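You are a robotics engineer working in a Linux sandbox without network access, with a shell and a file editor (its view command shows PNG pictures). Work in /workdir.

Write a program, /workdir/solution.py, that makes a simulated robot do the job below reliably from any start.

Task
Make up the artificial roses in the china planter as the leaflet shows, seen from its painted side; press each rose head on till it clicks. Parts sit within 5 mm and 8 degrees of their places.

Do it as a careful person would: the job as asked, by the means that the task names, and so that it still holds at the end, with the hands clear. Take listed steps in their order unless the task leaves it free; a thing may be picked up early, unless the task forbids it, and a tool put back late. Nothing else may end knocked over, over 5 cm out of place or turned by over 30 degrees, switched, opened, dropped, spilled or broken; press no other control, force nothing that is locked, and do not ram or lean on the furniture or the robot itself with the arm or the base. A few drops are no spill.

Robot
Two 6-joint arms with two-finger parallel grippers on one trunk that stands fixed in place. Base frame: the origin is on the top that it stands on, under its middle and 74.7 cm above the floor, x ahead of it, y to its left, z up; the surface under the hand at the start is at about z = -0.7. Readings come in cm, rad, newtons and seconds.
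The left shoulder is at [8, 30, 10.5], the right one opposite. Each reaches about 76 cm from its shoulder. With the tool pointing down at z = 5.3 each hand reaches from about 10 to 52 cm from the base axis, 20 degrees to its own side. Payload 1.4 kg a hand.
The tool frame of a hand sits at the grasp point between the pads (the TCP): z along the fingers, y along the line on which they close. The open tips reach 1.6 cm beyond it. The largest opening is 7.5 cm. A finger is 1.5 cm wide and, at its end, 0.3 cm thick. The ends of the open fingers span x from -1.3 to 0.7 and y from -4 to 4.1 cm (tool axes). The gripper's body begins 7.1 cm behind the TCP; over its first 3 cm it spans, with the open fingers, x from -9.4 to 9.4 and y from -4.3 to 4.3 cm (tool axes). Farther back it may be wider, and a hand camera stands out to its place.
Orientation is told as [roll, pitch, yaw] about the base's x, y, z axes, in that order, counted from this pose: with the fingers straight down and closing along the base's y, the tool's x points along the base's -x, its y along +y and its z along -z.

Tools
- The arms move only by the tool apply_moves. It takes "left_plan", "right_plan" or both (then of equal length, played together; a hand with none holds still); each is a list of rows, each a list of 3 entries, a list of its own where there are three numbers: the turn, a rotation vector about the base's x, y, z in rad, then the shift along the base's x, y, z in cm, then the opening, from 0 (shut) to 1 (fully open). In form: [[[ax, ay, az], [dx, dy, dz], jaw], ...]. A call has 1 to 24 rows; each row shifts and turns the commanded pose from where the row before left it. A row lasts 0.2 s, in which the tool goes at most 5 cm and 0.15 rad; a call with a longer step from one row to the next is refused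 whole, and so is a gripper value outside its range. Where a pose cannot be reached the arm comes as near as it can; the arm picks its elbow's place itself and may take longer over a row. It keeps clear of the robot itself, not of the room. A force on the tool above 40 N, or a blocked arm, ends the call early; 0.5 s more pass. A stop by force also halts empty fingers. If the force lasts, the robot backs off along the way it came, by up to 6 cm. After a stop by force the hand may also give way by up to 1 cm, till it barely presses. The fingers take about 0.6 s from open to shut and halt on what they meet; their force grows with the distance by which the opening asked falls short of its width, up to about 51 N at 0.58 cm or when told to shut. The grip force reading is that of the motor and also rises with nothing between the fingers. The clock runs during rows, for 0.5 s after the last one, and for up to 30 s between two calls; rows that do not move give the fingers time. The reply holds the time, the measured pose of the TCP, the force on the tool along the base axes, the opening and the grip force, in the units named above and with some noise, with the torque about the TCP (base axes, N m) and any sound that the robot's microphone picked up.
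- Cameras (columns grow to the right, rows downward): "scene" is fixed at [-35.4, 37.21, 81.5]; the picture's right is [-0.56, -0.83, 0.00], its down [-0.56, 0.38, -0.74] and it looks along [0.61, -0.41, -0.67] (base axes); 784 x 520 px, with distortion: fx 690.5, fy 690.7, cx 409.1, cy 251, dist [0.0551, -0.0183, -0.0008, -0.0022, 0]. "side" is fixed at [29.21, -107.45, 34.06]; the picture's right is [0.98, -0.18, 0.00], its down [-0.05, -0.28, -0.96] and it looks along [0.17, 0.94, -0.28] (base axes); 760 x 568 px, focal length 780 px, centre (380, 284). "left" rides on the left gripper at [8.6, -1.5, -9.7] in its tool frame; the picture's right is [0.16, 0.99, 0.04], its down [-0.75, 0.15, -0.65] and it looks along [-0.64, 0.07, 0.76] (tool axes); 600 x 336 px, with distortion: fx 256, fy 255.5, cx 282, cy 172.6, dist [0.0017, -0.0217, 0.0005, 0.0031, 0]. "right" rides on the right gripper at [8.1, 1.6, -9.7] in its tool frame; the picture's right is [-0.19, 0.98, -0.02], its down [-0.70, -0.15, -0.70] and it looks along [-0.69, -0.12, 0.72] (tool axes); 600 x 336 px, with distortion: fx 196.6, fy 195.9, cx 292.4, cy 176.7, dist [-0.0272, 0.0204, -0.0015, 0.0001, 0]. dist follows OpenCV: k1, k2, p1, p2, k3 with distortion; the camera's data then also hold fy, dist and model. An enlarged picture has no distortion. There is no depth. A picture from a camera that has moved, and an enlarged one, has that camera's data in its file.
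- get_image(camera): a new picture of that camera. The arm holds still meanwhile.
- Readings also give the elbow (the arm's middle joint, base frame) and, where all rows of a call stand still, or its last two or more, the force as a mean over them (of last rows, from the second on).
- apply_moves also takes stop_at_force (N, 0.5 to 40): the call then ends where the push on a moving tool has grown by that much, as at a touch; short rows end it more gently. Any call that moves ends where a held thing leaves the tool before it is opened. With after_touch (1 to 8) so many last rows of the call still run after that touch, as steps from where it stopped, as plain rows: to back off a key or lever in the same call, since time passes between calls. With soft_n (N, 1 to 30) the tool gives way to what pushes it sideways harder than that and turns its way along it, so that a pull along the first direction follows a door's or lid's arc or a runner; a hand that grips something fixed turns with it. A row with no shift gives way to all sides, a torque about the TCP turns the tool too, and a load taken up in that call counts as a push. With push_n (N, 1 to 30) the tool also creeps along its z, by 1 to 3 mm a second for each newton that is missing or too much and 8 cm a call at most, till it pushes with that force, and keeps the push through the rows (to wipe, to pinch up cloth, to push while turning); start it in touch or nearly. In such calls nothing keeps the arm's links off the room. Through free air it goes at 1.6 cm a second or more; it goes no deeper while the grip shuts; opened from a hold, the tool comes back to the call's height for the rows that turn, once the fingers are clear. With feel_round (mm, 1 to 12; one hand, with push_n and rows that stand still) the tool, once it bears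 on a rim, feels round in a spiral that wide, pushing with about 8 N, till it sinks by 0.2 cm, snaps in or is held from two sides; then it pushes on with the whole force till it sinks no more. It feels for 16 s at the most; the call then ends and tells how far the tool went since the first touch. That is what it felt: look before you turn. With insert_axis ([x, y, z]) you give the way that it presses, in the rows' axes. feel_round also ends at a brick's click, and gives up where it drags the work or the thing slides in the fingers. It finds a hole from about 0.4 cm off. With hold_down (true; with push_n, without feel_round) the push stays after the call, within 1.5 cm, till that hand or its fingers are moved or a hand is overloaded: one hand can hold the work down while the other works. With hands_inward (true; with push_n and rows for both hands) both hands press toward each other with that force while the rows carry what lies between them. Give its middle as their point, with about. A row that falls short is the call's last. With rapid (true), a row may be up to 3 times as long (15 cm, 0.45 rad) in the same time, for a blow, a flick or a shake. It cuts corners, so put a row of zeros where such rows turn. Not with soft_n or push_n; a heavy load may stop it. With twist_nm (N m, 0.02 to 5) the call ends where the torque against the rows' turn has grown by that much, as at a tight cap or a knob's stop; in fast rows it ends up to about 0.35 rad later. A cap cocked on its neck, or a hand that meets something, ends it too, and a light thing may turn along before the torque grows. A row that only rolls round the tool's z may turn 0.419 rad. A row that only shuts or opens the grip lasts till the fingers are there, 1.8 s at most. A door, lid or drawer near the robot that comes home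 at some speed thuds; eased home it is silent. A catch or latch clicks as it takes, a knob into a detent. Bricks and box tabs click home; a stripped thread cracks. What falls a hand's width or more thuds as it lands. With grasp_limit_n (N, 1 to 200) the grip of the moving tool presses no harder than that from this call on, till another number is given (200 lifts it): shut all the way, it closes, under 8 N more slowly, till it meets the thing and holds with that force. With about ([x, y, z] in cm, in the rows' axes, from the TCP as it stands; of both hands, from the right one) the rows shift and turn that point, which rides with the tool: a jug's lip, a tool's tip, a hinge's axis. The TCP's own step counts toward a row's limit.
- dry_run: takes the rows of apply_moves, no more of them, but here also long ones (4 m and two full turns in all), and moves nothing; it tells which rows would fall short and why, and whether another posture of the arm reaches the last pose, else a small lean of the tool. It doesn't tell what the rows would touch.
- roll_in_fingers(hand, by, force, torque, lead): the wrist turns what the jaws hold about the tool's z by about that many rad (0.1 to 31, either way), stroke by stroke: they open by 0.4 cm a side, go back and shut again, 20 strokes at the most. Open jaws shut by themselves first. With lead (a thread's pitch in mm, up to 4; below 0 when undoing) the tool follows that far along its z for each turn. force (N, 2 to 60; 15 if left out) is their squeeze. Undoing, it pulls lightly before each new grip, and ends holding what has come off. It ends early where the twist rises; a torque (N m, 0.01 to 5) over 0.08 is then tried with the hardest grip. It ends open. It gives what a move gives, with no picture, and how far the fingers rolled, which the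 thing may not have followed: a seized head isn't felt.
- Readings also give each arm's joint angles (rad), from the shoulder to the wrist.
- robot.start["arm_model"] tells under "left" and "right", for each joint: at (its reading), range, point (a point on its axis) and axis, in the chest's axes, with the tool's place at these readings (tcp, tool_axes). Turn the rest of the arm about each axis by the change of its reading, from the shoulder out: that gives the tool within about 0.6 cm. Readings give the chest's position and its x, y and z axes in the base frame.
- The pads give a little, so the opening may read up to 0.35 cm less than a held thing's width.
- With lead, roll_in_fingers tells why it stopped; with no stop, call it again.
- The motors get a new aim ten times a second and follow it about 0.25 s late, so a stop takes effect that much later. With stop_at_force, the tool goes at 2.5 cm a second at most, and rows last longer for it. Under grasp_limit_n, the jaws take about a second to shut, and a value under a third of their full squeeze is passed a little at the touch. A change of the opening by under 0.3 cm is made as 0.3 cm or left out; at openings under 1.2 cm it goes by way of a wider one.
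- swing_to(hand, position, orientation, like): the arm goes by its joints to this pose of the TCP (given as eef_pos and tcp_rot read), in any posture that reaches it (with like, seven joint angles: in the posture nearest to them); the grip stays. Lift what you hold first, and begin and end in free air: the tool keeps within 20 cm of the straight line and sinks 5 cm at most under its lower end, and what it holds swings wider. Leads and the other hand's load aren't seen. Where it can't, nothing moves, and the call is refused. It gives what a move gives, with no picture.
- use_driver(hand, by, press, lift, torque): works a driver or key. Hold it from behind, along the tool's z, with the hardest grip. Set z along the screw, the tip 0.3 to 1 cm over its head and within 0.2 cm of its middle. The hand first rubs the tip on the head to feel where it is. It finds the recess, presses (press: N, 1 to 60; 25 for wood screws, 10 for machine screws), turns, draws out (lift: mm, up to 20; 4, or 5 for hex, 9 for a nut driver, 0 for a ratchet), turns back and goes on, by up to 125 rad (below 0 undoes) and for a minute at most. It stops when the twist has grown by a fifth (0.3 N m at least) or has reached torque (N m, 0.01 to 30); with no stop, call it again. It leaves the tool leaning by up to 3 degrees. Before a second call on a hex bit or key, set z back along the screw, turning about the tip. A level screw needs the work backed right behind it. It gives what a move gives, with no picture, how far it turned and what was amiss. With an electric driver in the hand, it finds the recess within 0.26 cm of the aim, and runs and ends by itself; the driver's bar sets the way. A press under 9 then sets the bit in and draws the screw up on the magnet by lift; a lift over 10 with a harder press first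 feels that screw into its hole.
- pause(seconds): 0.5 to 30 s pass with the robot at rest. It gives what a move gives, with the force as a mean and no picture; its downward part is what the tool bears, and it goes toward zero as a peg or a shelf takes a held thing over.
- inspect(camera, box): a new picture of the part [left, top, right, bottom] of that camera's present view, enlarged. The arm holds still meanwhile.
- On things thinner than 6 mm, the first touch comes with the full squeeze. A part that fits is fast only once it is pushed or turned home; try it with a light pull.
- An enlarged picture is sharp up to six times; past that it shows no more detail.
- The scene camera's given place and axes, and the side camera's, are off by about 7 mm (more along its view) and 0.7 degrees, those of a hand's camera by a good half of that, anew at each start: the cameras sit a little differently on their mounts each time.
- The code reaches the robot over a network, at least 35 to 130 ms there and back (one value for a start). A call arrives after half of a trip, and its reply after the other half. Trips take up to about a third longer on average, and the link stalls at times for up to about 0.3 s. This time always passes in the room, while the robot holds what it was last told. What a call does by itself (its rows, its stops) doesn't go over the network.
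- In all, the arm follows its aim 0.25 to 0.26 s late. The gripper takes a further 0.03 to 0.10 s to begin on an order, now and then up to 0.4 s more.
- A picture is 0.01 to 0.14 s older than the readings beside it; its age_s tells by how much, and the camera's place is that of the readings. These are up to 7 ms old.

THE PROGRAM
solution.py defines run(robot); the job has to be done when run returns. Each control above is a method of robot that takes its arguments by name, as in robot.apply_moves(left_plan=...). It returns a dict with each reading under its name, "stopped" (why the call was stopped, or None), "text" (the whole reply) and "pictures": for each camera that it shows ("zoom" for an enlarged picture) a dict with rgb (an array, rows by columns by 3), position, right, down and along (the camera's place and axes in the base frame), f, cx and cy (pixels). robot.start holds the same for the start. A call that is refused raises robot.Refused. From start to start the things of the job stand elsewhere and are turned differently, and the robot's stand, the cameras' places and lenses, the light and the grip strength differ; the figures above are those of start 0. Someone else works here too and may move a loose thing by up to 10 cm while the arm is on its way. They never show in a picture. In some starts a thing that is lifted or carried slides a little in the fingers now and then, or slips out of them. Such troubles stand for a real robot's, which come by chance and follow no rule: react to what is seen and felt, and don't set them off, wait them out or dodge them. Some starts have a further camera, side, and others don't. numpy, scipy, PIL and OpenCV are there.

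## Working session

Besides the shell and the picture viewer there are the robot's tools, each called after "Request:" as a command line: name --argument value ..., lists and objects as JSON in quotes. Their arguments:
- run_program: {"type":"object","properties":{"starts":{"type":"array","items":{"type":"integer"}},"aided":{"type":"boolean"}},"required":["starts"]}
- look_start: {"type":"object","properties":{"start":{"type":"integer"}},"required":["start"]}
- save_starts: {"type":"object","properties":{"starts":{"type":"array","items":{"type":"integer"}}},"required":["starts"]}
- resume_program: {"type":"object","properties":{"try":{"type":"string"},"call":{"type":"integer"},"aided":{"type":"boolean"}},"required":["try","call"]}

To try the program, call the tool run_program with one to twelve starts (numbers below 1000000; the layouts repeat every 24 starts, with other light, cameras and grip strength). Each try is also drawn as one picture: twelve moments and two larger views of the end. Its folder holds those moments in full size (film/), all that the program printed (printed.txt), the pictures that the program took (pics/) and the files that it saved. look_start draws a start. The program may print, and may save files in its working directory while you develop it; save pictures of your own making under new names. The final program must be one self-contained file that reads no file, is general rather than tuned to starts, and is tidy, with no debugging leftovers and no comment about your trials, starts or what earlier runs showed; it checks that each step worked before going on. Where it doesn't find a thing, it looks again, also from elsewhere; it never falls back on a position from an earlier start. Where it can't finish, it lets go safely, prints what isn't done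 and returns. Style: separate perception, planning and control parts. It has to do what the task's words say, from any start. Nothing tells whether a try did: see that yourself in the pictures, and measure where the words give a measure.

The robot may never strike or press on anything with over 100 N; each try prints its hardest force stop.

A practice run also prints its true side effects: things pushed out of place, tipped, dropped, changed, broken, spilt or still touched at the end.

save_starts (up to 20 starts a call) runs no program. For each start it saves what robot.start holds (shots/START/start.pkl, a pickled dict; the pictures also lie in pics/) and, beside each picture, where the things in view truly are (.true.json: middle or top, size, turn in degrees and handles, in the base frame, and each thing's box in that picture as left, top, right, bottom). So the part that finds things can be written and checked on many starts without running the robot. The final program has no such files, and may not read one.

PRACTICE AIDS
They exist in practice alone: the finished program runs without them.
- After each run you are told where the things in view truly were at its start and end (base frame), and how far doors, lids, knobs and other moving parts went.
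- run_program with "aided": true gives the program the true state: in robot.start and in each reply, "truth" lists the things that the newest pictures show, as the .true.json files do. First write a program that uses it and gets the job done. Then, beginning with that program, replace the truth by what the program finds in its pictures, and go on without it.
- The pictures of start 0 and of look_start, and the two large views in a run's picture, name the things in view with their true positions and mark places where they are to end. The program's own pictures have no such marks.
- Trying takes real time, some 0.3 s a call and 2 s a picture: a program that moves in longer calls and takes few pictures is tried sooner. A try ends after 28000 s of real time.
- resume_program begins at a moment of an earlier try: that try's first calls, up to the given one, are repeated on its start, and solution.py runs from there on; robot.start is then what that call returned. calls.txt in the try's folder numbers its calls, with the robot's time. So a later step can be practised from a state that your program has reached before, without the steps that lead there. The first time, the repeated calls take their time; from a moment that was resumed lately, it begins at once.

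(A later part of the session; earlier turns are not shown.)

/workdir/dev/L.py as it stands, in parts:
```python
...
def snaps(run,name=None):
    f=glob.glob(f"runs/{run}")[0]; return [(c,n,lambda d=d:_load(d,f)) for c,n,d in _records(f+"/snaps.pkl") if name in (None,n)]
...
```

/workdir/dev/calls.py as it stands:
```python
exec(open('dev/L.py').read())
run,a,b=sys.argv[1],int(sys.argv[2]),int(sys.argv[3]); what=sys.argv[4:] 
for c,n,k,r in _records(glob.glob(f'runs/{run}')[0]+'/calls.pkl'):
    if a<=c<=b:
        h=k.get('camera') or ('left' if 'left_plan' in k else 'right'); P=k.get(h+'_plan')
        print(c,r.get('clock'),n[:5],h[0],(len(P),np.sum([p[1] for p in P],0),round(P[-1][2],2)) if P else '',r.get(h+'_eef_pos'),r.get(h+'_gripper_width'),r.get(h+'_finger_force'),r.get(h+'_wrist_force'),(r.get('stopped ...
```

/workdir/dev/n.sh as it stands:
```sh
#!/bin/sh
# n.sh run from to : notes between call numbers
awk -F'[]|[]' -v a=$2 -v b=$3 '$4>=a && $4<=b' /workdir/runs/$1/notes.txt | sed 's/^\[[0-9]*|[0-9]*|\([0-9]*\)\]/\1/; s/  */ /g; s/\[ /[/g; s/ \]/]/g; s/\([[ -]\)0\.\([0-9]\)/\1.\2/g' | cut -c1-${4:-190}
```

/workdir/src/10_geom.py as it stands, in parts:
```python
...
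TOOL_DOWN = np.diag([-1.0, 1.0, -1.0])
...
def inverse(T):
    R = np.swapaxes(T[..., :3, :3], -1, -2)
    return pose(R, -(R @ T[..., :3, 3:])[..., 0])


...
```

```bash
cd /workdir && sed -n 108,166p src/10_geom.py; cat > /tmp/a.py <<'E'
exec(open('dev/L.py').read())
S=snaps('030_start7','carry')
c,n,f=S[-1]; fit,arm,routes=f()[:3]
print(c, arm.grip, arm.pose, arm.joints)
print(np.degrees(Rotation.from_matrix(inverse(arm.grip)[:3,:3]@TOOL_DOWN).as_euler('xyz')))
E
python3 /tmp/a.py; cat src/32_fit.py
```

```text
def turned(T, rotation, about):
    """The pose after a rotation about a point, both given in the base frame."""
    return pose(rotation, about - rotation @ about) @ T


def tool_rotation(azimuth, tilt):
    """Fingers leaning by tilt from straight down toward azimuth, closing on a level line."""
    return rot_z(azimuth) @ rot_y(-tilt) @ TOOL_DOWN


def wrist_centre(T):
    return apply(T, (-HAND_CRANK, 0, -HAND_LENGTH))


class Chain:
    """An arm's links. Offsets are what its joint angles have more than the motors' readings."""

    def __init__(self, base, offsets=0.0):
        self.base, self.foot, self.offsets = base, base[:3, 3], offsets
        self.low, self.high = JOINT_LOW + offsets, JOINT_HIGH + offsets

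    def links(self, q):
        """Poses after each of the six joints, and last that of the tool."""
        q = np.moveaxis(np.asarray(q, float), -1, 0)
        steps = (pose(rot_y(q[1]), (SHOULDER_OUT, 0, 0)), pose(rot_y(q[2] - FOREARM_BEND), (0, 0, UPPER_ARM)),
                 pose(rot_y(q[3] + FOREARM_BEND), (0, 0, FOREARM)), pose(rot_x(q[4]), (0, 0, WRIST_LINK)),
                 pose(rot_z(q[5])), pose(position=(HAND_CRANK, 0, HAND_LENGTH)))
        links = [self.base @ pose(rot_z(q[0]))]
        for step in steps:
            links.append(links[-1] @ step)
        return links

    def forward(self, q):
        return self.links(q)[-1]

    def solve(self, T):
        """Joint angles for tool poses, and the angle that is left to the nearest limit (below 0: out of reach)."""
        T = inverse(self.base) @ T
        wrist = wrist_centre(T)
        q1 = bearing(wrist)
        M = rot_z(-q1) @ T[..., :3, :3]
        pitch = np.arctan2(M[..., 0, 2], M[..., 2, 2]) % (2 * math.pi)
        out = length(wrist[..., :2]) - SHOULDER_OUT - WRIST_LINK * np.sin(pitch)
        up = wrist[..., 2] - WRIST_LINK * np.cos(pitch)
        c = np.clip((out * out + up * up - UPPER_ARM ** 2 - FOREARM ** 2) / (2 * UPPER_ARM * FOREARM), -1, 1)
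        bend = np.arccos(c)
        q2 = np.arctan2(out, up) - np.arctan2(FOREARM * np.sin(bend), UPPER_ARM + FOREARM * c)
        q3 = bend + FOREARM_BEND
        q = np.stack([q1, q2, q3, pitch - q2 - q3, -np.arcsin(np.clip(M[..., 1, 2], -1, 1)),
                      np.arctan2(M[..., 1, 0], M[..., 1, 1])], -1)
        room = np.minimum(q - self.low, self.high - q).min(-1)
        return q, np.minimum(room, (length(wrist[..., :2]) - 6) / 30)

    def is_usual(self, q, room):
        """Whether postures are those that the arm takes by itself for their poses, with room to its limits."""
        solved, left = self.solve(self.forward(q))
        return (np.abs(solved - q).max(-1) < 1e-3) & (left > room)


554 [[-0.26 -0.12 -0.96  2.01]
 [-0.31  0.95 -0.04  0.02]
 [ 0.92  0.29 -0.28  1.72]
 [ 0.    0.    0.    1.  ]] [[-0.19 -0.53  0.82 40.15]
 [-0.18  0.84  0.5   1.47]
 [-0.96 -0.06 -0.26 21.88]
 [ 0.    0.    0.    1.  ]] [-1.02  0.6   1.02  1.51 -1.29 -1.6 ]
[ -7.46 -73.51  25.31]


# ---- Fitting the parts' shapes to pictures ----

def doubt(shift, height=None, tilt=0.0, turn=0.0, scale=0.0):
    """How far a part may be from where it is believed to be: turns about x, y, z, shifts, and scale."""
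    return np.array([tilt, tilt, turn, shift, shift, shift if height is None else height, scale]) + 1e-4


def displace(part, change, pivot):
    part.pose = turned(part.pose, rot_exp(change[:3]), pivot)
    part.pose = shifted(part.pose, change[3:6] + change[6] * (part.foot - pivot))
    part.scale *= 1 + change[6]


def near_sight(wedges, eye, part, margin):
    """Those wedges that may stand between the eye and a part."""
    line = np.linspace(part.middle, eye, 30)
    reach = length(part.extent() - part.middle).max() + margin + 1.5
    return [planes for planes in wedges if (line @ planes[:, :3].T - planes[:, 3]).max(1).min() < reach]


class Patch:
    """The piece of one view that shows one part, with its edges and colours worked out."""

    def __init__(self, view, part, palette, wedges):
        self.view, self.part, self.wedges = view, part, wedges
        self.detail = view.pixels_per_cm(part.middle)
        level = blur(np.log(view.rgb.astype(np.float32) + 14), 1.1)
        self.slope = [cv2.Sobel(level, cv2.CV_32F, *order, scale=0.125) for order in ((1, 0), (0, 1))]
        xx, yy, xy = ((self.slope[i] * self.slope[j]).sum(2) for i, j in ((0, 0), (1, 1), (0, 1)))
        strongest = cv2.dilate(xx + yy, np.ones((5, 5), np.uint8)) + 0.022 ** 2
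        masks = [palette.mask(view, colour) for colour in part.shape.clouds]
        self.maps = np.dstack([(xx - yy) / strongest, 2 * xy / strongest, masks[0], masks[-1]])

    def edges(self):
        """The part's edge points that this view should show, their normals in the picture, and their spacing."""
        part, view = self.part, self.view
        points, tangents = part.shape.edges(part.local(view.eye))
        points, ahead = part.at(points), part.at(points + 0.01 * tangents)
        shown = view.shows(points, 3, self.wedges + part.wedges())
        along = unit(view.project(ahead[shown]) - view.project(points[shown]))
        return points[shown], along[:, ::-1] * [1, -1], length(tangents[shown])

    def outline(self, corners, width):
        """Pairs of points just inside and just outside the outline of one of the part's pieces."""
        view, corners = self.view, self.part.at(corners)
        loop = corners[cv2.convexHull(np.float32(view.project(corners)), returnPoints=False)[:, 0]]
        loop = np.vstack([loop, loop[0]])
        steps = np.diff(loop, axis=0)
        along = np.r_[0, np.cumsum(length(steps))]
        marks = np.linspace(0, along[-1], 2 + int(along[-1] / max(1.5 * self.part.shape.spacing, 0.06 * min(along[-1], 15))))[:-1]
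        side = np.clip(np.searchsorted(along, marks, "right") - 1, 0, len(steps) - 1)
        points = loop[side] + unit(steps)[side] * (marks - along[side])[:, None]
        out = width * unit(np.cross(steps[side], points - view.eye))
        free = np.isinf(first_hit(view.eye, unit(points + out - view.eye), None, self.part.wedges()))
        free &= view.shows(points, 0, self.wedges) & view.shows(points + out, 0, self.wedges)
        return (points - 0.6 * out)[free], (points + 0.6 * out)[free]

    def clouds(self):
        clouds = [self.part.at(cloud) for cloud in self.part.shape.clouds.values()]
        return [cloud[self.view.shows(cloud, 0, self.wedges + self.part.wedges())] for cloud in clouds]

    def probes(self, width):
        """Points and their weights on the maps; a part that is where it is thought to be scores high."""
        points, normals, _ = self.edges()
        twice, gain = 2 * bearing(normals), math.hypot(1, width * self.detail) / (len(points) + 12)
        probes = [np.c_[points, gain * np.cos(twice), gain * np.sin(twice), np.zeros((len(points), 2))]]
        colours, regions = list(self.part.shape.clouds), [(cloud, k, 0.3) for k, cloud in enumerate(self.clouds())]
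        for colour, corners in self.part.shape.pieces:
            inside, outside = self.outline(corners, width + 0.12)
            regions += [(inside, colours.index(colour), 1.0), (outside, colours.index(colour), -1.0)]
        total = 10 + sum(len(points) * max(weight, 0) for points, _, weight in regions)
        for points, channel, weight in regions:
            probes.append(np.c_[points, np.tile(np.eye(4)[2 + channel] * 2 * weight / total, (len(points), 1))])
        probes = np.float32(np.vstack(probes))
        return probes[:, :3], probes[:, 3:]

    def cover(self):
        """How much of the part should show here, and how much of that has its colour."""
        cloud = self.clouds()[-1]
        if not len(cloud):
            return 0.0, 0.0
        cloud = cloud + 0.2 * (self.part.middle - cloud) * (self.part.kind == "rose")
        count = len(list(self.part.shape.clouds.values())[-1]) / 2
        return len(cloud) / count, sample(self.maps[..., 3], self.view.project(cloud)[None]).sum() / count

    def edge_strength(self, pixels, normals, offsets):
        """How sharply the colour changes across the model's edges, at some offsets from them."""
        places = pixels[:, None] + offsets[:, None] * normals[:, None]
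        dx, dy = (sample(slope, places) for slope in self.slope)
        nx, ny = normals.T[:, :, None, None]
        return np.maximum(length(dx * nx + dy * ny) - 1.5 * length(dy * nx - dx * ny), 0)

    def match(self, shift, window):
        """Finds the part's edges in the picture, all moved alike by up to window cm from shift pixels.

        Gives the model's points, their normals, where each was found, how well, and its likely error.
        """
        points, normals, spacing = self.edges()
        if len(points) < 5:
            return np.zeros((0, 3)), np.zeros((0, 2)), np.zeros((0, 2)), np.zeros(0), np.zeros(0)
        pixels = self.view.project(points) + shift
        slack, window = np.maximum((0.03 + 0.08 * spacing) * self.detail, 1.2), window * self.detail
        half = int(1.5 * window + 3 * slack.max()) + 2
        offsets = np.arange(-half, half + 1)
        strength = self.edge_strength(pixels, normals, offsets)
        peaks = (strength >= ndimage.maximum_filter1d(strength, 3)) * strength ** 2 / (strength ** 2 + 0.018 ** 2)
        smooth = ndimage.gaussian_filter1d(peaks, 0.7 * slack.min())
        moves = grid(*[np.linspace(-window, window, 2 * int(window) + 3)] * 2)
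        rows = np.arange(len(points))
        votes = smooth[rows, np.rint(moves @ normals.T).astype(int) + half].sum(1)
        expected = normals @ moves[np.argmax(votes * np.exp(-0.25 * (length(moves) / window) ** 2))]
        worth = peaks * np.exp(-0.5 * ((offsets - expected[:, None]) / (1.5 * slack[:, None])) ** 2)
        best = (worth * strength ** 0.3)[:, 1:-1].argmax(1) + 1
        found = offsets[best] + peak_offset(*(strength[rows, best + step] for step in (-1, 0, 1)))
        noise = 0.02 + 0.06 * spacing + 0.4 / self.detail
        return points, normals, pixels + found[:, None] * normals, worth[rows, best], noise


def patches(part, views, palette, wedges, margin, detail):
    cuts = [view.cut(part.extent(), margin + 2.2, detail) for view in views]
    return [cut and Patch(cut, part, palette, near_sight(wedges, cut.eye, part, margin)) for cut in cuts]


def search_pose(part, seen, spread, pivot=None):
    """Moves a part, within spread, to where the patches bear it out best. Gives the score."""
    pivot = part.middle if pivot is None else pivot
    size = length(part.extent() - pivot).max()
    reach = max(spread[3:6].max(), 0.7 * size * spread[:3].max())
    total, root, score = np.zeros(7), np.diag(spread), 0.0
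    for stage, width in enumerate([w for w in (0.7, 0.35, 0.2) if w < 0.6 * reach] + [0.12, 0.1]):
        tests = [(patch.view, blur(patch.maps, width * patch.detail), *patch.probes(width)) for patch in seen]
        mean = np.zeros(7)
        for count in (300 if stage else 1200, 250, 200):
            tries = mean + RANDOM.normal(size=(count, 7)) @ root.T
            turns = rot_exp(tries[:, :3]) * (1 + tries[:, 6, None, None])
            scores = -0.012 * (((total + tries) / spread) ** 2).sum(1)
            for view, maps, points, weights in tests:
                if len(points):
                    moved = apply(pose(turns, pivot + tries[:, 3:6]), points - pivot)
                    scores += sample(maps, view.project(moved)).reshape(count, -1) @ weights.ravel() / len(tests)
            best = tries[np.argsort(-scores)[:20]]
            mean, score = np.average(best, 0, np.linspace(1, 0, 20) ** 2), scores.max()
            root = np.linalg.cholesky(1.3 * np.cov(best.T) + np.diag(0.04 * spread) ** 2)
        displace(part, mean, pivot)
        total, pivot = total + mean, pivot + mean[3:6]
    return score


def search_drift(seen, drift):
    """The shift across the line of sight, of about drift cm at most, that best lays parts on one view's patches."""
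    moves = grid(*[np.linspace(-2.5 * drift, 2.5 * drift, 3 + 2 * int(30 * drift))] * 2)
    scores = -0.03 * (length(moves) / drift) ** 2
    for patch in filter(None, seen):
        points, weights = patch.probes(0.1)
        if len(points):
            pixels = patch.view.project(points + (moves @ patch.view.camera[:3, :2].T)[:, None])
            scores += sample(blur(patch.maps, 0.08 * patch.detail), pixels).reshape(len(moves), -1) @ weights.ravel()
    return moves[scores.argmax()]


def fit_edges(parts, seen, spreads, drifts=0.15, pivot=None):
    """Fits parts to their edges. seen holds each part's patches; each view may be off as a whole by its drift.

    Gives the share of each part's edges found in each view, and the covariance of all parts' changes.
    """
    count = len(seen[0])
    drifts = np.full(count, drifts)
    pivots = [part.middle if pivot is None else pivot for part in parts]
    prior = np.r_[np.concatenate(spreads), np.repeat(drifts, 2)] ** -2.0
    first = 7 * len(parts)
    total = np.concatenate([np.zeros(first), *map(search_drift, zip(*seen), drifts)])
    for window in (0.3, 0.15, 0.07, 0.03):
        rows, misses, weights, noise, owners = [], [], [], [], []
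        for (i, j), patch in np.ndenumerate(np.array(seen, object)):
            if patch is None:
                continue
            view, drift = patch.view, slice(first + 2 * j, first + 2 * j + 2)
            detail = view.pixels_per_cm(pivots[0])
            points, normals, found, worth, errors = patch.match(total[drift] * detail, window)
            local = apply(inverse(view.camera), points)
            pull = np.c_[normals, -(normals * local[:, :2]).sum(1) / local[:, 2]] * view.f / local[:, 2:]
            pull, lever = pull @ view.camera[:3, :3].T / detail, points - pivots[i]
            rows.append(np.zeros((len(points), len(prior))))
            rows[-1][:, 7 * i:7 * i + 7] = np.c_[np.cross(lever, pull), pull, (lever * pull).sum(1)]
            rows[-1][:, drift] = normals
            misses.append((((found - view.project(points)) / detail - total[drift]) * normals).sum(1))
            weights.append(worth)
            noise.extend(errors)
            owners += [i * count + j] * len(points)
        if not owners:
            return np.zeros((len(parts), count)), np.diag(1 / prior)
        rows, misses, weights, noise = np.vstack(rows), np.concatenate(misses), np.concatenate(weights), np.array(noise)
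        step = np.zeros(len(prior))
        for tolerance in (8, 3, 1.5, 1, 1):
            trust = weights / (1 + ((misses - rows @ step) / (tolerance * noise)) ** 2) / (1.5 * noise) ** 2
            normal = rows.T * trust @ rows + np.diag(prior)
            step = np.linalg.solve(normal, rows.T * trust @ misses - prior * total)
        for i, part in enumerate(parts):
            displace(part, step[7 * i:7 * i + 7], pivots[i])
            pivots[i] = pivots[i] + step[7 * i + 3:7 * i + 6]
        total += step
    note_drift(seen, total[first:].reshape(-1, 2), pivots[0])
    agree = (weights > 0.25) & (np.abs(misses - rows @ step) < 1.5 * noise)
    found, sought = (np.bincount(owners, values, len(parts) * count) for values in (agree, None))
    return (found / (sought + 3)).reshape(len(parts), count), np.linalg.inv(normal)


def place_part(part, views, palette, wedges, spread, guesses=None):
    """Fits a part to views, from the best of some guesses at its pose. Gives the share of it that is borne out."""
    coarse, fine = (8, 16) if part.kind in ("planter", "block") else (12, 35)
    seen = [patch for patch in patches(part, views, palette, wedges, 2 * spread[3], coarse) if patch]
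    results, scale = [], part.scale
    for k, guess in enumerate([part.pose] if guesses is None else guesses):
        part.pose, part.scale = guess, scale
        score = search_pose(part, seen, np.maximum(spread, doubt(0, 0, 0.2, 0.2)) if k else spread)
        results.append((score - 0.05 * (k > 0), part.pose, part.scale))
    score, part.pose, part.scale = max(results, key=lambda result: result[0])
    seen = patches(part, views, palette, wedges, 0.3, fine)
    if part.kind == "rose" or not seen:
        note("  place", part.name, np.array([r[0] for r in results]), colour_share(seen), part.foot, part.axis)
        return max(colour_share(seen), score - 0.15)
    support = fit_edges([part], [seen], [np.minimum(spread, doubt(0.3, 0.3, 0.06, 0.06, 0.02))])[0][0]
    note("  place", part.name, np.array([r[0] for r in results]), support, colour_share(seen), part.foot, part.axis)
    return min(colour_share(seen), max(support) - 0.08)


def colour_share(seen):
    """How much of a part has its colour, in the worst of the patches that should show it."""
    covers = [patch.cover() for patch in seen if patch]
    most = max([shown for shown, _ in covers], default=0.0)
    return min([found / shown for shown, found in covers if shown > max(0.4 * most, 0.05)], default=0.0)


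def is_lying(part, floor):
    return part.middle[2] < floor + 3.6


def resting_poses(part, floor):
    """The part's pose, and then the other ways in which it might rest there."""
    poses = [part.pose]
    if not is_lying(part, floor):
        pitches = (-0.17, 0.17) if part.kind == "block" else ()
        return poses + [turned(part.pose, rot_exp(pitch * part.pose[:3, 1]), part.middle) for pitch in pitches]
    if part.kind == "stem":
        return [part.pose, part.pose, turned(part.pose, rot_z(math.pi), part.middle)]
    for rest in REST_POSES[part.kind]:
        R = rot_z(bearing(part.pose[:3, 0])) @ rest
        if angle_between(R[:, 2], part.axis) > 0.3:
            foot = part.middle - R[:, 2] * part.scale * part.shape.bulk[0]
            poses.append(pose(R, np.r_[foot[:2], floor - part.scale * (part.shape.corners @ R[2]).min()]))
    return poses
```

```bash
cd /workdir && dev/n.sh 030_start8 160 330 170 | grep -v "joint\|enter\|sink\|block\|down\|dip" | head -50; python3 dev/calls.py 030_start8 262 290 "red rose" | cut -c1-200 | tail -22
```

```text
160 place long stem [1.83] [.9 .82] .63 [57.3 36.14 -1.11] [-.02 .03 1.]
164 place leaf [1.9 .93 1.19 1.23] [.94 .9] .91 [36.31 25.24 -1.16] [.01 .02 1.]
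168 place leaf [1.87 .82 .99 1.06] [.97 .91] .9 [26.83 48.44 -1.55] [.01 -0. 1.]
172 place leaf [1.87 1.15 .68 .87] [.94 .92] .92 [69.28 32.69 -1.33] [.02 .02 1.]
176 place red rose [.53 .3 .26 .39 .48 .41 .33 .43] .0 [44.05 6.77 .03] [-.01 .05 1.]
180 place pink rose [.88 .68 .75 .63 .7 .78 .68 .61] .95 [41.36 -24.35 -.45] [-.02 -.02 1.]
184 place yellow rose [1.13 .65 .68 .77 .67 .7 .6 .63] .98 [18.29 -21.16 .34] [.02 .04 1.]
186 skipped no free way for the left arm
188 place blue rose [1.29 .94 .89 1.03 .93 .93 .84 .8] .98 [-.82 -10.78 -.6] [-0. .01 1.]
192 place white rose [.91 .68 .72 .6 .7 .69 .75 .65] .91 [34.89 -7.48 -.84] [-.01 .01 1.]
196 place red rose [.18 .08 0. .09 .1 .07 .13 .02] .07 [42.89 7.12 -1.17] [-.02 -.02 1.]
220 red rose [.44, .0, .0] [.7]
220 red rose [.5, .0, .0] [.79]
220 red rose [.48, .01, .0] [.85]
224 place red rose [1.18 .75 1.04 .67 .74 .73 .72 .68] .81 [37.85 9.62 .93] [.63 -.45 .63]
226 colours .08 ['yellow', 'red', 'white', 'pink', 'blue']
228 colours .08 ['yellow', 'red', 'white', 'pink', 'blue']
233 confirm [.08 -.26 .09]
240 grip [.08 .06 .04] 4.79 [-.1 .8 .6]
242 carry -.29 [.95 .28 1.83 .47 -.09 -.1]
263 take red rose -1.78 right tilt .6 [-.27 -.07 2.41] [37.85 9.62 .93] [21.25 18.63 -.83]
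267 place red rose [1.] .79 [38.01 9.78 .88] [.62 -.46 .63]
267 confirm [-.17 .09 .12]
273 grip [-.08 .02 -.02] .0 [-.8 -.5 -.7]
273 TROUBLE the fingers missed the red rose
280 place red rose [.2 .09 .12 .2 .1 .06 .14 .12] .45 [40.53 8.77 -.19] [.58 .32 .75]
302 red rose [.42, .02, .0] [.75]
302 red rose [.4, .0, .0] [.71]
302 red rose [.39, .02, .01] [.63]
306 place red rose [.83 .59 .53 .58 .65 .73 .67 1.25] .88 [44.37 9.06 2.21] [.09 .04 -1.]
306 take long stem -1.4 left tilt .62 [-.06 .22 12.22] [57.3 36.14 -1.11] None
309 place long stem [1.78] [.83] .7 [57.35 36.31 -1.09] [-.02 .03 1.]
309 confirm [-.02 .18 -.02]
315 grip [0. -.09 -.05] .88 [-2.8 -.1 .6]
317 carry -.39 [-.8 -.1 2.04 .57 -.02 -.03]
269 478.2 apply r (1, array([-0.21,  0.1 , -0.3 ]), 0.8) [39.78, 6.29, 5.6] 6.09 0.2 [0.9, -0.2, -0.5]   [([39.3, 8.8, 1.3], -120.0, 90)]
270 479.8 apply r (5, array([ 0.3 ,  1.16, -0.76]), 0.8) [39.74, 7.18, 4.58] 6.09 0.1 [-2.1, -1.9, -0.2]   [([39.3, 8.8, 1.3], -120.0, 90)]
271 480.6 apply r (1, array([-0.03,  0.17, -0.11]), 0.8) [39.71, 7.31, 4.37] 6.09 0.0 [-2.1, -0.7, -0.6]   [([39.3, 8.8, 1.3], -120.0, 90)]
272 482.1 apply r (4, array([-0.59,  0.47, -1.84]), 0.8) [39.47, 8.16, 3.04] 6.09 0.1 [0.8, -0.1, 1.0]   [([40.6, 11.0, 1.3], -120.0, 90)]
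273 487.2 apply r (5, array([0., 0., 0.]), 0.0) [39.5, 8.4, 2.83] 0.0 6.6 [-0.8, -0.5, -0.7]   [([44.8, 9.1, 0.7], -136.0, 180)]
274 488.8 apply r (4, array([0., 0., 0.]), 0.32) [39.45, 8.37, 2.77] 2.39 0.1 [-1.9, -1.7, 0.0]   [([44.8, 9.1, 0.7], -136.0, 180)]
275 490.6 apply r (6, array([ 0.32, -1.15,  2.66]), 0.32) [39.72, 7.29, 3.75] 2.39 0.0 [2.6, 1.3, -0.3]   [([44.8, 9.1, 0.7], -136.0, 180)]
276 492.4 apply r (6, array([ 0.23, -0.95,  1.67]), 0.32) [39.77, 6.18, 5.03] 2.39 0.1 [0.3, 0.4, -2.5]   [([44.8, 9.1, 0.7], -136.0, 180)]
277 495.3 apply r (11, array([ 0.86, -4.5 , -1.25]), 0.32) [40.71, 1.54, 4.42] 2.39 0.0 [2.0, 0.8, 0.0]   [([44.8, 9.1, 0.7], -136.0, 180)]
278 None inspe r  None None None None   [([44.8, 9.1, 0.7], -136.0, 180)]
279 499.5 apply l (17, array([ 24.91, -24.29, -24.1 ]), 0.0) [40.47, 21.1, 10.05] 0.0 44.5 [-0.2, -0.1, 0.7]   [([44.8, 9.1, 0.7], -136.0, 180)]
280 None inspe l  None None None None   [([44.8, 9.1, 0.7], -136.0, 180)]
281 504.1 apply l (17, array([-24.91,  24.29,  24.1 ]), 0.0) [15.85, 45.81, 33.46] 0.0 44.5 [0.5, -0.1, -1.2]   [([44.8, 9.1, 0.7], -136.0, 180)]
282 509.3 apply r (23, array([-24.09, -47.39,  29.12]), 0.32) [16.71, -46.24, 34.45] 2.39 0.0 [1.7, 0.1, 0.0]   [([44.8, 9.1, 0.7], -136.0, 180)]
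283 512.7 apply l (14, array([ 13.11, -32.39,  -7.89]), 0.0) [28.69, 13.39, 25.98] 0.0 44.2 [-0.2, -0.1, 0.3]   [([44.8, 9.1, 0.7], -136.0, 180)]
284 None inspe l  None None None None   [([44.8, 9.1, 0.7], -136.0, 180)]
285 None inspe l  None None None None   [([44.8, 9.1, 0.7], -136.0, 180)]
286 515.3 apply l (9, array([11.52, -2.12,  5.27]), 0.0) [39.91, 11.02, 30.96] 0.0 44.8 [-1.7, 0.8, -0.8]   [([44.8, 9.1, 0.7], -136.0, 180)]
287 None inspe l  None None None None   [([44.8, 9.1, 0.7], -136.0, 180)]
288 520.2 apply l (21, array([-2.78, 23.22, -2.77]), 0.0) [38.01, 33.79, 28.05] 0.0 44.7 [0.0, 0.4, 0.4]   [([44.8, 9.1, 0.7], -136.0, 180)]
289 None inspe l  None None None None   [([44.8, 9.1, 0.7], -136.0, 180)]
290 None inspe l  None None None None   [([44.8, 9.1, 0.7], -136.0, 180)]
```

```bash
cd /workdir && cat src/34_survey.py; sed -n 1,26p src/00_head.py
```

```text
# ---- Finding the parts on the table ----

MAP_STEP = 0.3


def within(region, points, margin=0.0):
    """Whether points lie, seen from above, inside the hull of a region's points."""
    sides = ConvexHull(region[:, :2]).equations
    return (points[..., :2] @ sides[:, :2].T + sides[:, 2]).max(-1) < -margin


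def footprint_template(pieces):
    """Weights that add up a map over the footprint of some convex pieces, less a ring round them."""
    half = int((max(length(corners[:, :2]).max() for corners in pieces) + 3) / MAP_STEP)
    inside = np.zeros((2 * half + 1,) * 2, np.uint8)
    for corners in pieces:
        cv2.fillConvexPoly(inside, cv2.convexHull(np.int32(np.rint(corners[:, 1::-1] / MAP_STEP + half))), 1)
    away = ndimage.distance_transform_edt(1 - inside) * MAP_STEP
    around = (away > 0.7) & (away < 2.2)
    return np.float32(inside / inside.sum() - around / around.sum())


class Survey:
    """Views of the table from several sides, and where they agree on a colour."""

    def __init__(self, views, palette, region):
        self.views, self.palette, self.masks, self.wedges = views, palette, {}, []
        self.ranges = [view.free_range(view.balls, view.wedges) for view in views]
        axes = [np.arange(values.min() - 6, values.max() + 6, MAP_STEP) for values in region.T[:2]]
        self.cells, self.region = grid(*axes, [0]).reshape(len(axes[0]), -1, 3), region

    def keep_to_table(self, floor):
        """Narrows the region to the table that the robot stands on."""
        wood = ndimage.binary_opening(self.evidence("table", self.cells + floor * UP) > 0.3, iterations=3)
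        labels = ndimage.label(wood)[0]
        self.region = self.cells[labels == np.bincount(labels[wood], minlength=1).argmax()][::7]

    def hide(self, parts, wholly=False):
        """Leaves known parts out of account, with what lies behind them and, if wholly, in front of them."""
        wedges = [solid_wedge(part.solid(), max(part.solid()[2] + 0.1, 0.5)) for part in parts]
        for view, free in zip(self.views, self.ranges):
            reach = view.free_range(None, wedges)
            free[:] = np.where(wholly & (reach < 999), 0, np.minimum(free, reach))
        self.wedges += wedges

    def votes(self, colour, points, slack=1):
        """For a 2-D array of points: how many views see the colour within slack pixels, and how many could."""
        if colour not in self.masks:
            self.masks = {colour: [np.uint8(255 * self.palette.mask(view, colour)) for view in self.views]}
        votes, voters = np.zeros((2,) + points.shape[:2], np.float32)
        for view, free, mask in zip(self.views, self.ranges, self.masks[colour]):
            pixels = view.project(points)
            shown = view.frames(pixels, 1) & (sample(free, pixels // RANGE_STEP) > length(points - view.eye))
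            votes, voters = votes + shown * sample(cv2.dilate(mask, np.ones((slack, slack))), pixels), voters + shown
        return votes / 255, voters

    def evidence(self, colour, points, slack=1):
        votes, voters = self.votes(colour, points, slack)
        return np.maximum(votes - 0.6, 0) / np.maximum(voters - 0.4, 1.2)

    def places(self, evidence, pieces, turns, floor, count):
        """The poses on the table at which a footprint fits a map best, with their scores."""
        turns = [rot_z(yaw) for yaw in np.linspace(0, math.pi, turns, endpoint=False)]
        scores = np.array([cv2.filter2D(evidence, -1, footprint_template([corners @ R.T for corners in pieces]))
                           for R in turns])
        best, found = np.where(within(self.region, self.cells), scores.max(0), -1), []
        for _ in range(count):
            i, j = np.unravel_index(best.argmax(), best.shape)
            found.append((best[i, j], pose(turns[scores[:, i, j].argmax()], self.cells[i, j] + floor * UP)))
            best[length(self.cells - self.cells[i, j]) < 3.5] = -1
        return found

    def best_views(self, part):
        worth = [view.shows(part.extent(), 0, self.wedges).mean() ** 2 * view.pixels_per_cm(part.middle)
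                 for view in self.views]
        return [self.views[k] for k in np.argsort(worth)[:-7:-1] if worth[k] > 0]

    def find(self, name, floor, scale, spread, rest=np.eye(3)):
        """The likeliest part of that name on the table, and how well the views bear it out."""
        shape = SHAPES[name]
        pieces = [corners @ rest.T for _, corners in shape.pieces]
        low, high = np.sort(shape.corners @ rest[2])[[0, -1]]
        thin = name in STEM_HEIGHT
        evidence = self.evidence(shape.pieces[-1][0], self.cells + UP * (floor + 0.75 * (high - low)), 5 if thin else 1)
        places = self.places(evidence ** 2, pieces, 1 if "rose" in name else 45, floor - low, 3)
        found = []
        for worth, place in places:
            part = Part(name, place @ pose(rest), scale)
            if worth > 0.6 * places[0][0] or not found:
                seen = [patch for patch in patches(part, self.best_views(part), self.palette, self.wedges, 2, 9) if patch]
                found.append((worth + 0.5 * search_pose(part, seen, spread), part))
        note(name, [round(float(w), 2) for w, _ in places], [round(float(w), 2) for w, _ in found])
        return max(found, key=lambda item: item[0])

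    def find_rack(self, floor, scale):
        """The pose of the rack, by the row of stems in it, and how well the views bear it out."""
        evidence = np.prod([self.evidence("green", self.cells + UP * (floor + z), 5) for z in (5.5, 8.5)], axis=0)
        return self.places(evidence, [ring(0.45, 0, 8, scale * x) for x in RACK_HOLES], 72, floor, 1)[0]

    def stems_in(self, rack, scale):
        """The five stems in a rack, told apart by their heights, and how clearly the worst one's tip shows."""
        heights = np.array([STEM_HEIGHT[name] for name in STEM_ROW])[:, None] + np.linspace(-3, 3, 12)
        stems, tips = [Part("short stem", rack @ pose(position=(scale * x, 0, RACK_FLOOR)), scale) for x in RACK_HOLES], []
        for stem in stems:
            seen = patches(stem, self.best_views(stem), self.palette, [solid_wedge(rack_solid(rack, scale))], 1, 12)
            search_pose(stem, [patch for patch in seen if patch], doubt(0.35, 0.01, 0.04))
            green = self.evidence("green", stem.at(heights.reshape(-1, 1) * UP).reshape(5, -1, 3), 9)
            tips.append(green[:, :5].mean(1) - green[:, 7:].mean(1))
        order = linear_sum_assignment(tips, maximize=True)
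        note("stems", np.array(tips)[:, :3].round(1).ravel(), order[1])
        return np.array(tips)[order].min(), [Part(STEM_ROW[j], stems[k].pose, scale) for k, j in zip(*order)]

    def find_small(self, names, floor, scale):
        """Leaves or roses, each with how well the views bear it out."""
        found = []
        for name in names:
            found.append(self.find(name, floor, scale, doubt(0.6, 0.5, 0.02, 0.06)))
            self.hide([found[-1][1]])
        return found

    def tell_apart(self, red, pink):
        """Gives the red rose the place of the redder of the two, and teaches the palette the difference."""
        hearts = np.array([rose.at(ring(0.7, 2.4, 24)) for rose in (red, pink)])
        votes, voters = Survey(self.views, self.palette, self.region).votes("redness", hearts)
        redness = votes.sum(1) / (voters.sum(1) + 1e-6)
        note("redness", redness)
        self.palette.blush = redness.mean()
        if redness[0] < redness[1]:
            red.pose, pink.pose = pink.pose, red.pose

    def find_kit(self, floor):
        """Every part of the kit, the planter and the block first, and the names of those not seen clearly."""
        self.keep_to_table(floor)
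        self.palette.blush = None
        found = [self.find(name, floor, 1.0, doubt(1.0, 0.6, 0.0, 0.05, 0.04)) for name in ("planter", "block")]
        large = [part for _, part in found]
        for part in large:
            fit_edges([part], [patches(part, self.best_views(part), self.palette, [], 0.5, 16)],
                      [doubt(0.4, 0.4, 0.0, 0.02, 0.02)])
        floor, scale = np.mean([(part.foot[2], part.scale) for part in large], axis=0)
        self.hide(large)
        roses = self.find_small([colour + " rose" for colour in ROSE_COLOURS], floor, scale)
        self.tell_apart(roses[0][1], roses[1][1])
        self.hide(large[1:], wholly=True)
        worth, rack = self.find_rack(floor, scale)
        stems = self.stems_in(rack, scale)[1]
        self.hide(stems)
        found += [(2.5 * worth, stem) for stem in stems] + self.find_small(["leaf"] * 3, floor, scale) + roses
        return [part for _, part in found], [part.name for worth, part in found if worth < 0.6]


def rack_solid(rack, scale):
    return shifted(rack, UP * scale * RACK[2] / 2), scale * RACK / 2, 0.0


def rack_round(stems, floor):
    """The pose of the rack in which the stems stand."""
    feet = np.array([stem.at(UP * RACK[2] / 2) for stem in stems])
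    return pose(rot_z(bearing(np.linalg.svd(feet - feet.mean(0))[2][0])), np.r_[feet.mean(0)[:2], floor])
"""Makes up the rose planter kit: block, stems, leaves and rose heads, in the leaflet's order.

Both arms are calibrated on the leaflet, which also gives the order of the colours. The hand
cameras then survey the table. Each part is fitted by one hand while the other one watches.
"""
import functools
import math

import cv2
import numpy as np
from scipy import ndimage
from scipy.optimize import least_squares, linear_sum_assignment
from scipy.sparse.csgraph import dijkstra
from scipy.spatial import ConvexHull
from scipy.spatial.distance import cdist
from scipy.spatial.transform import Rotation

RANDOM = np.random.default_rng(1)


class Trouble(Exception):
    """A step did not go as planned; the caller looks again and tries anew."""


class Dropped(Trouble):
    """A part has slipped out of the fingers."""
```

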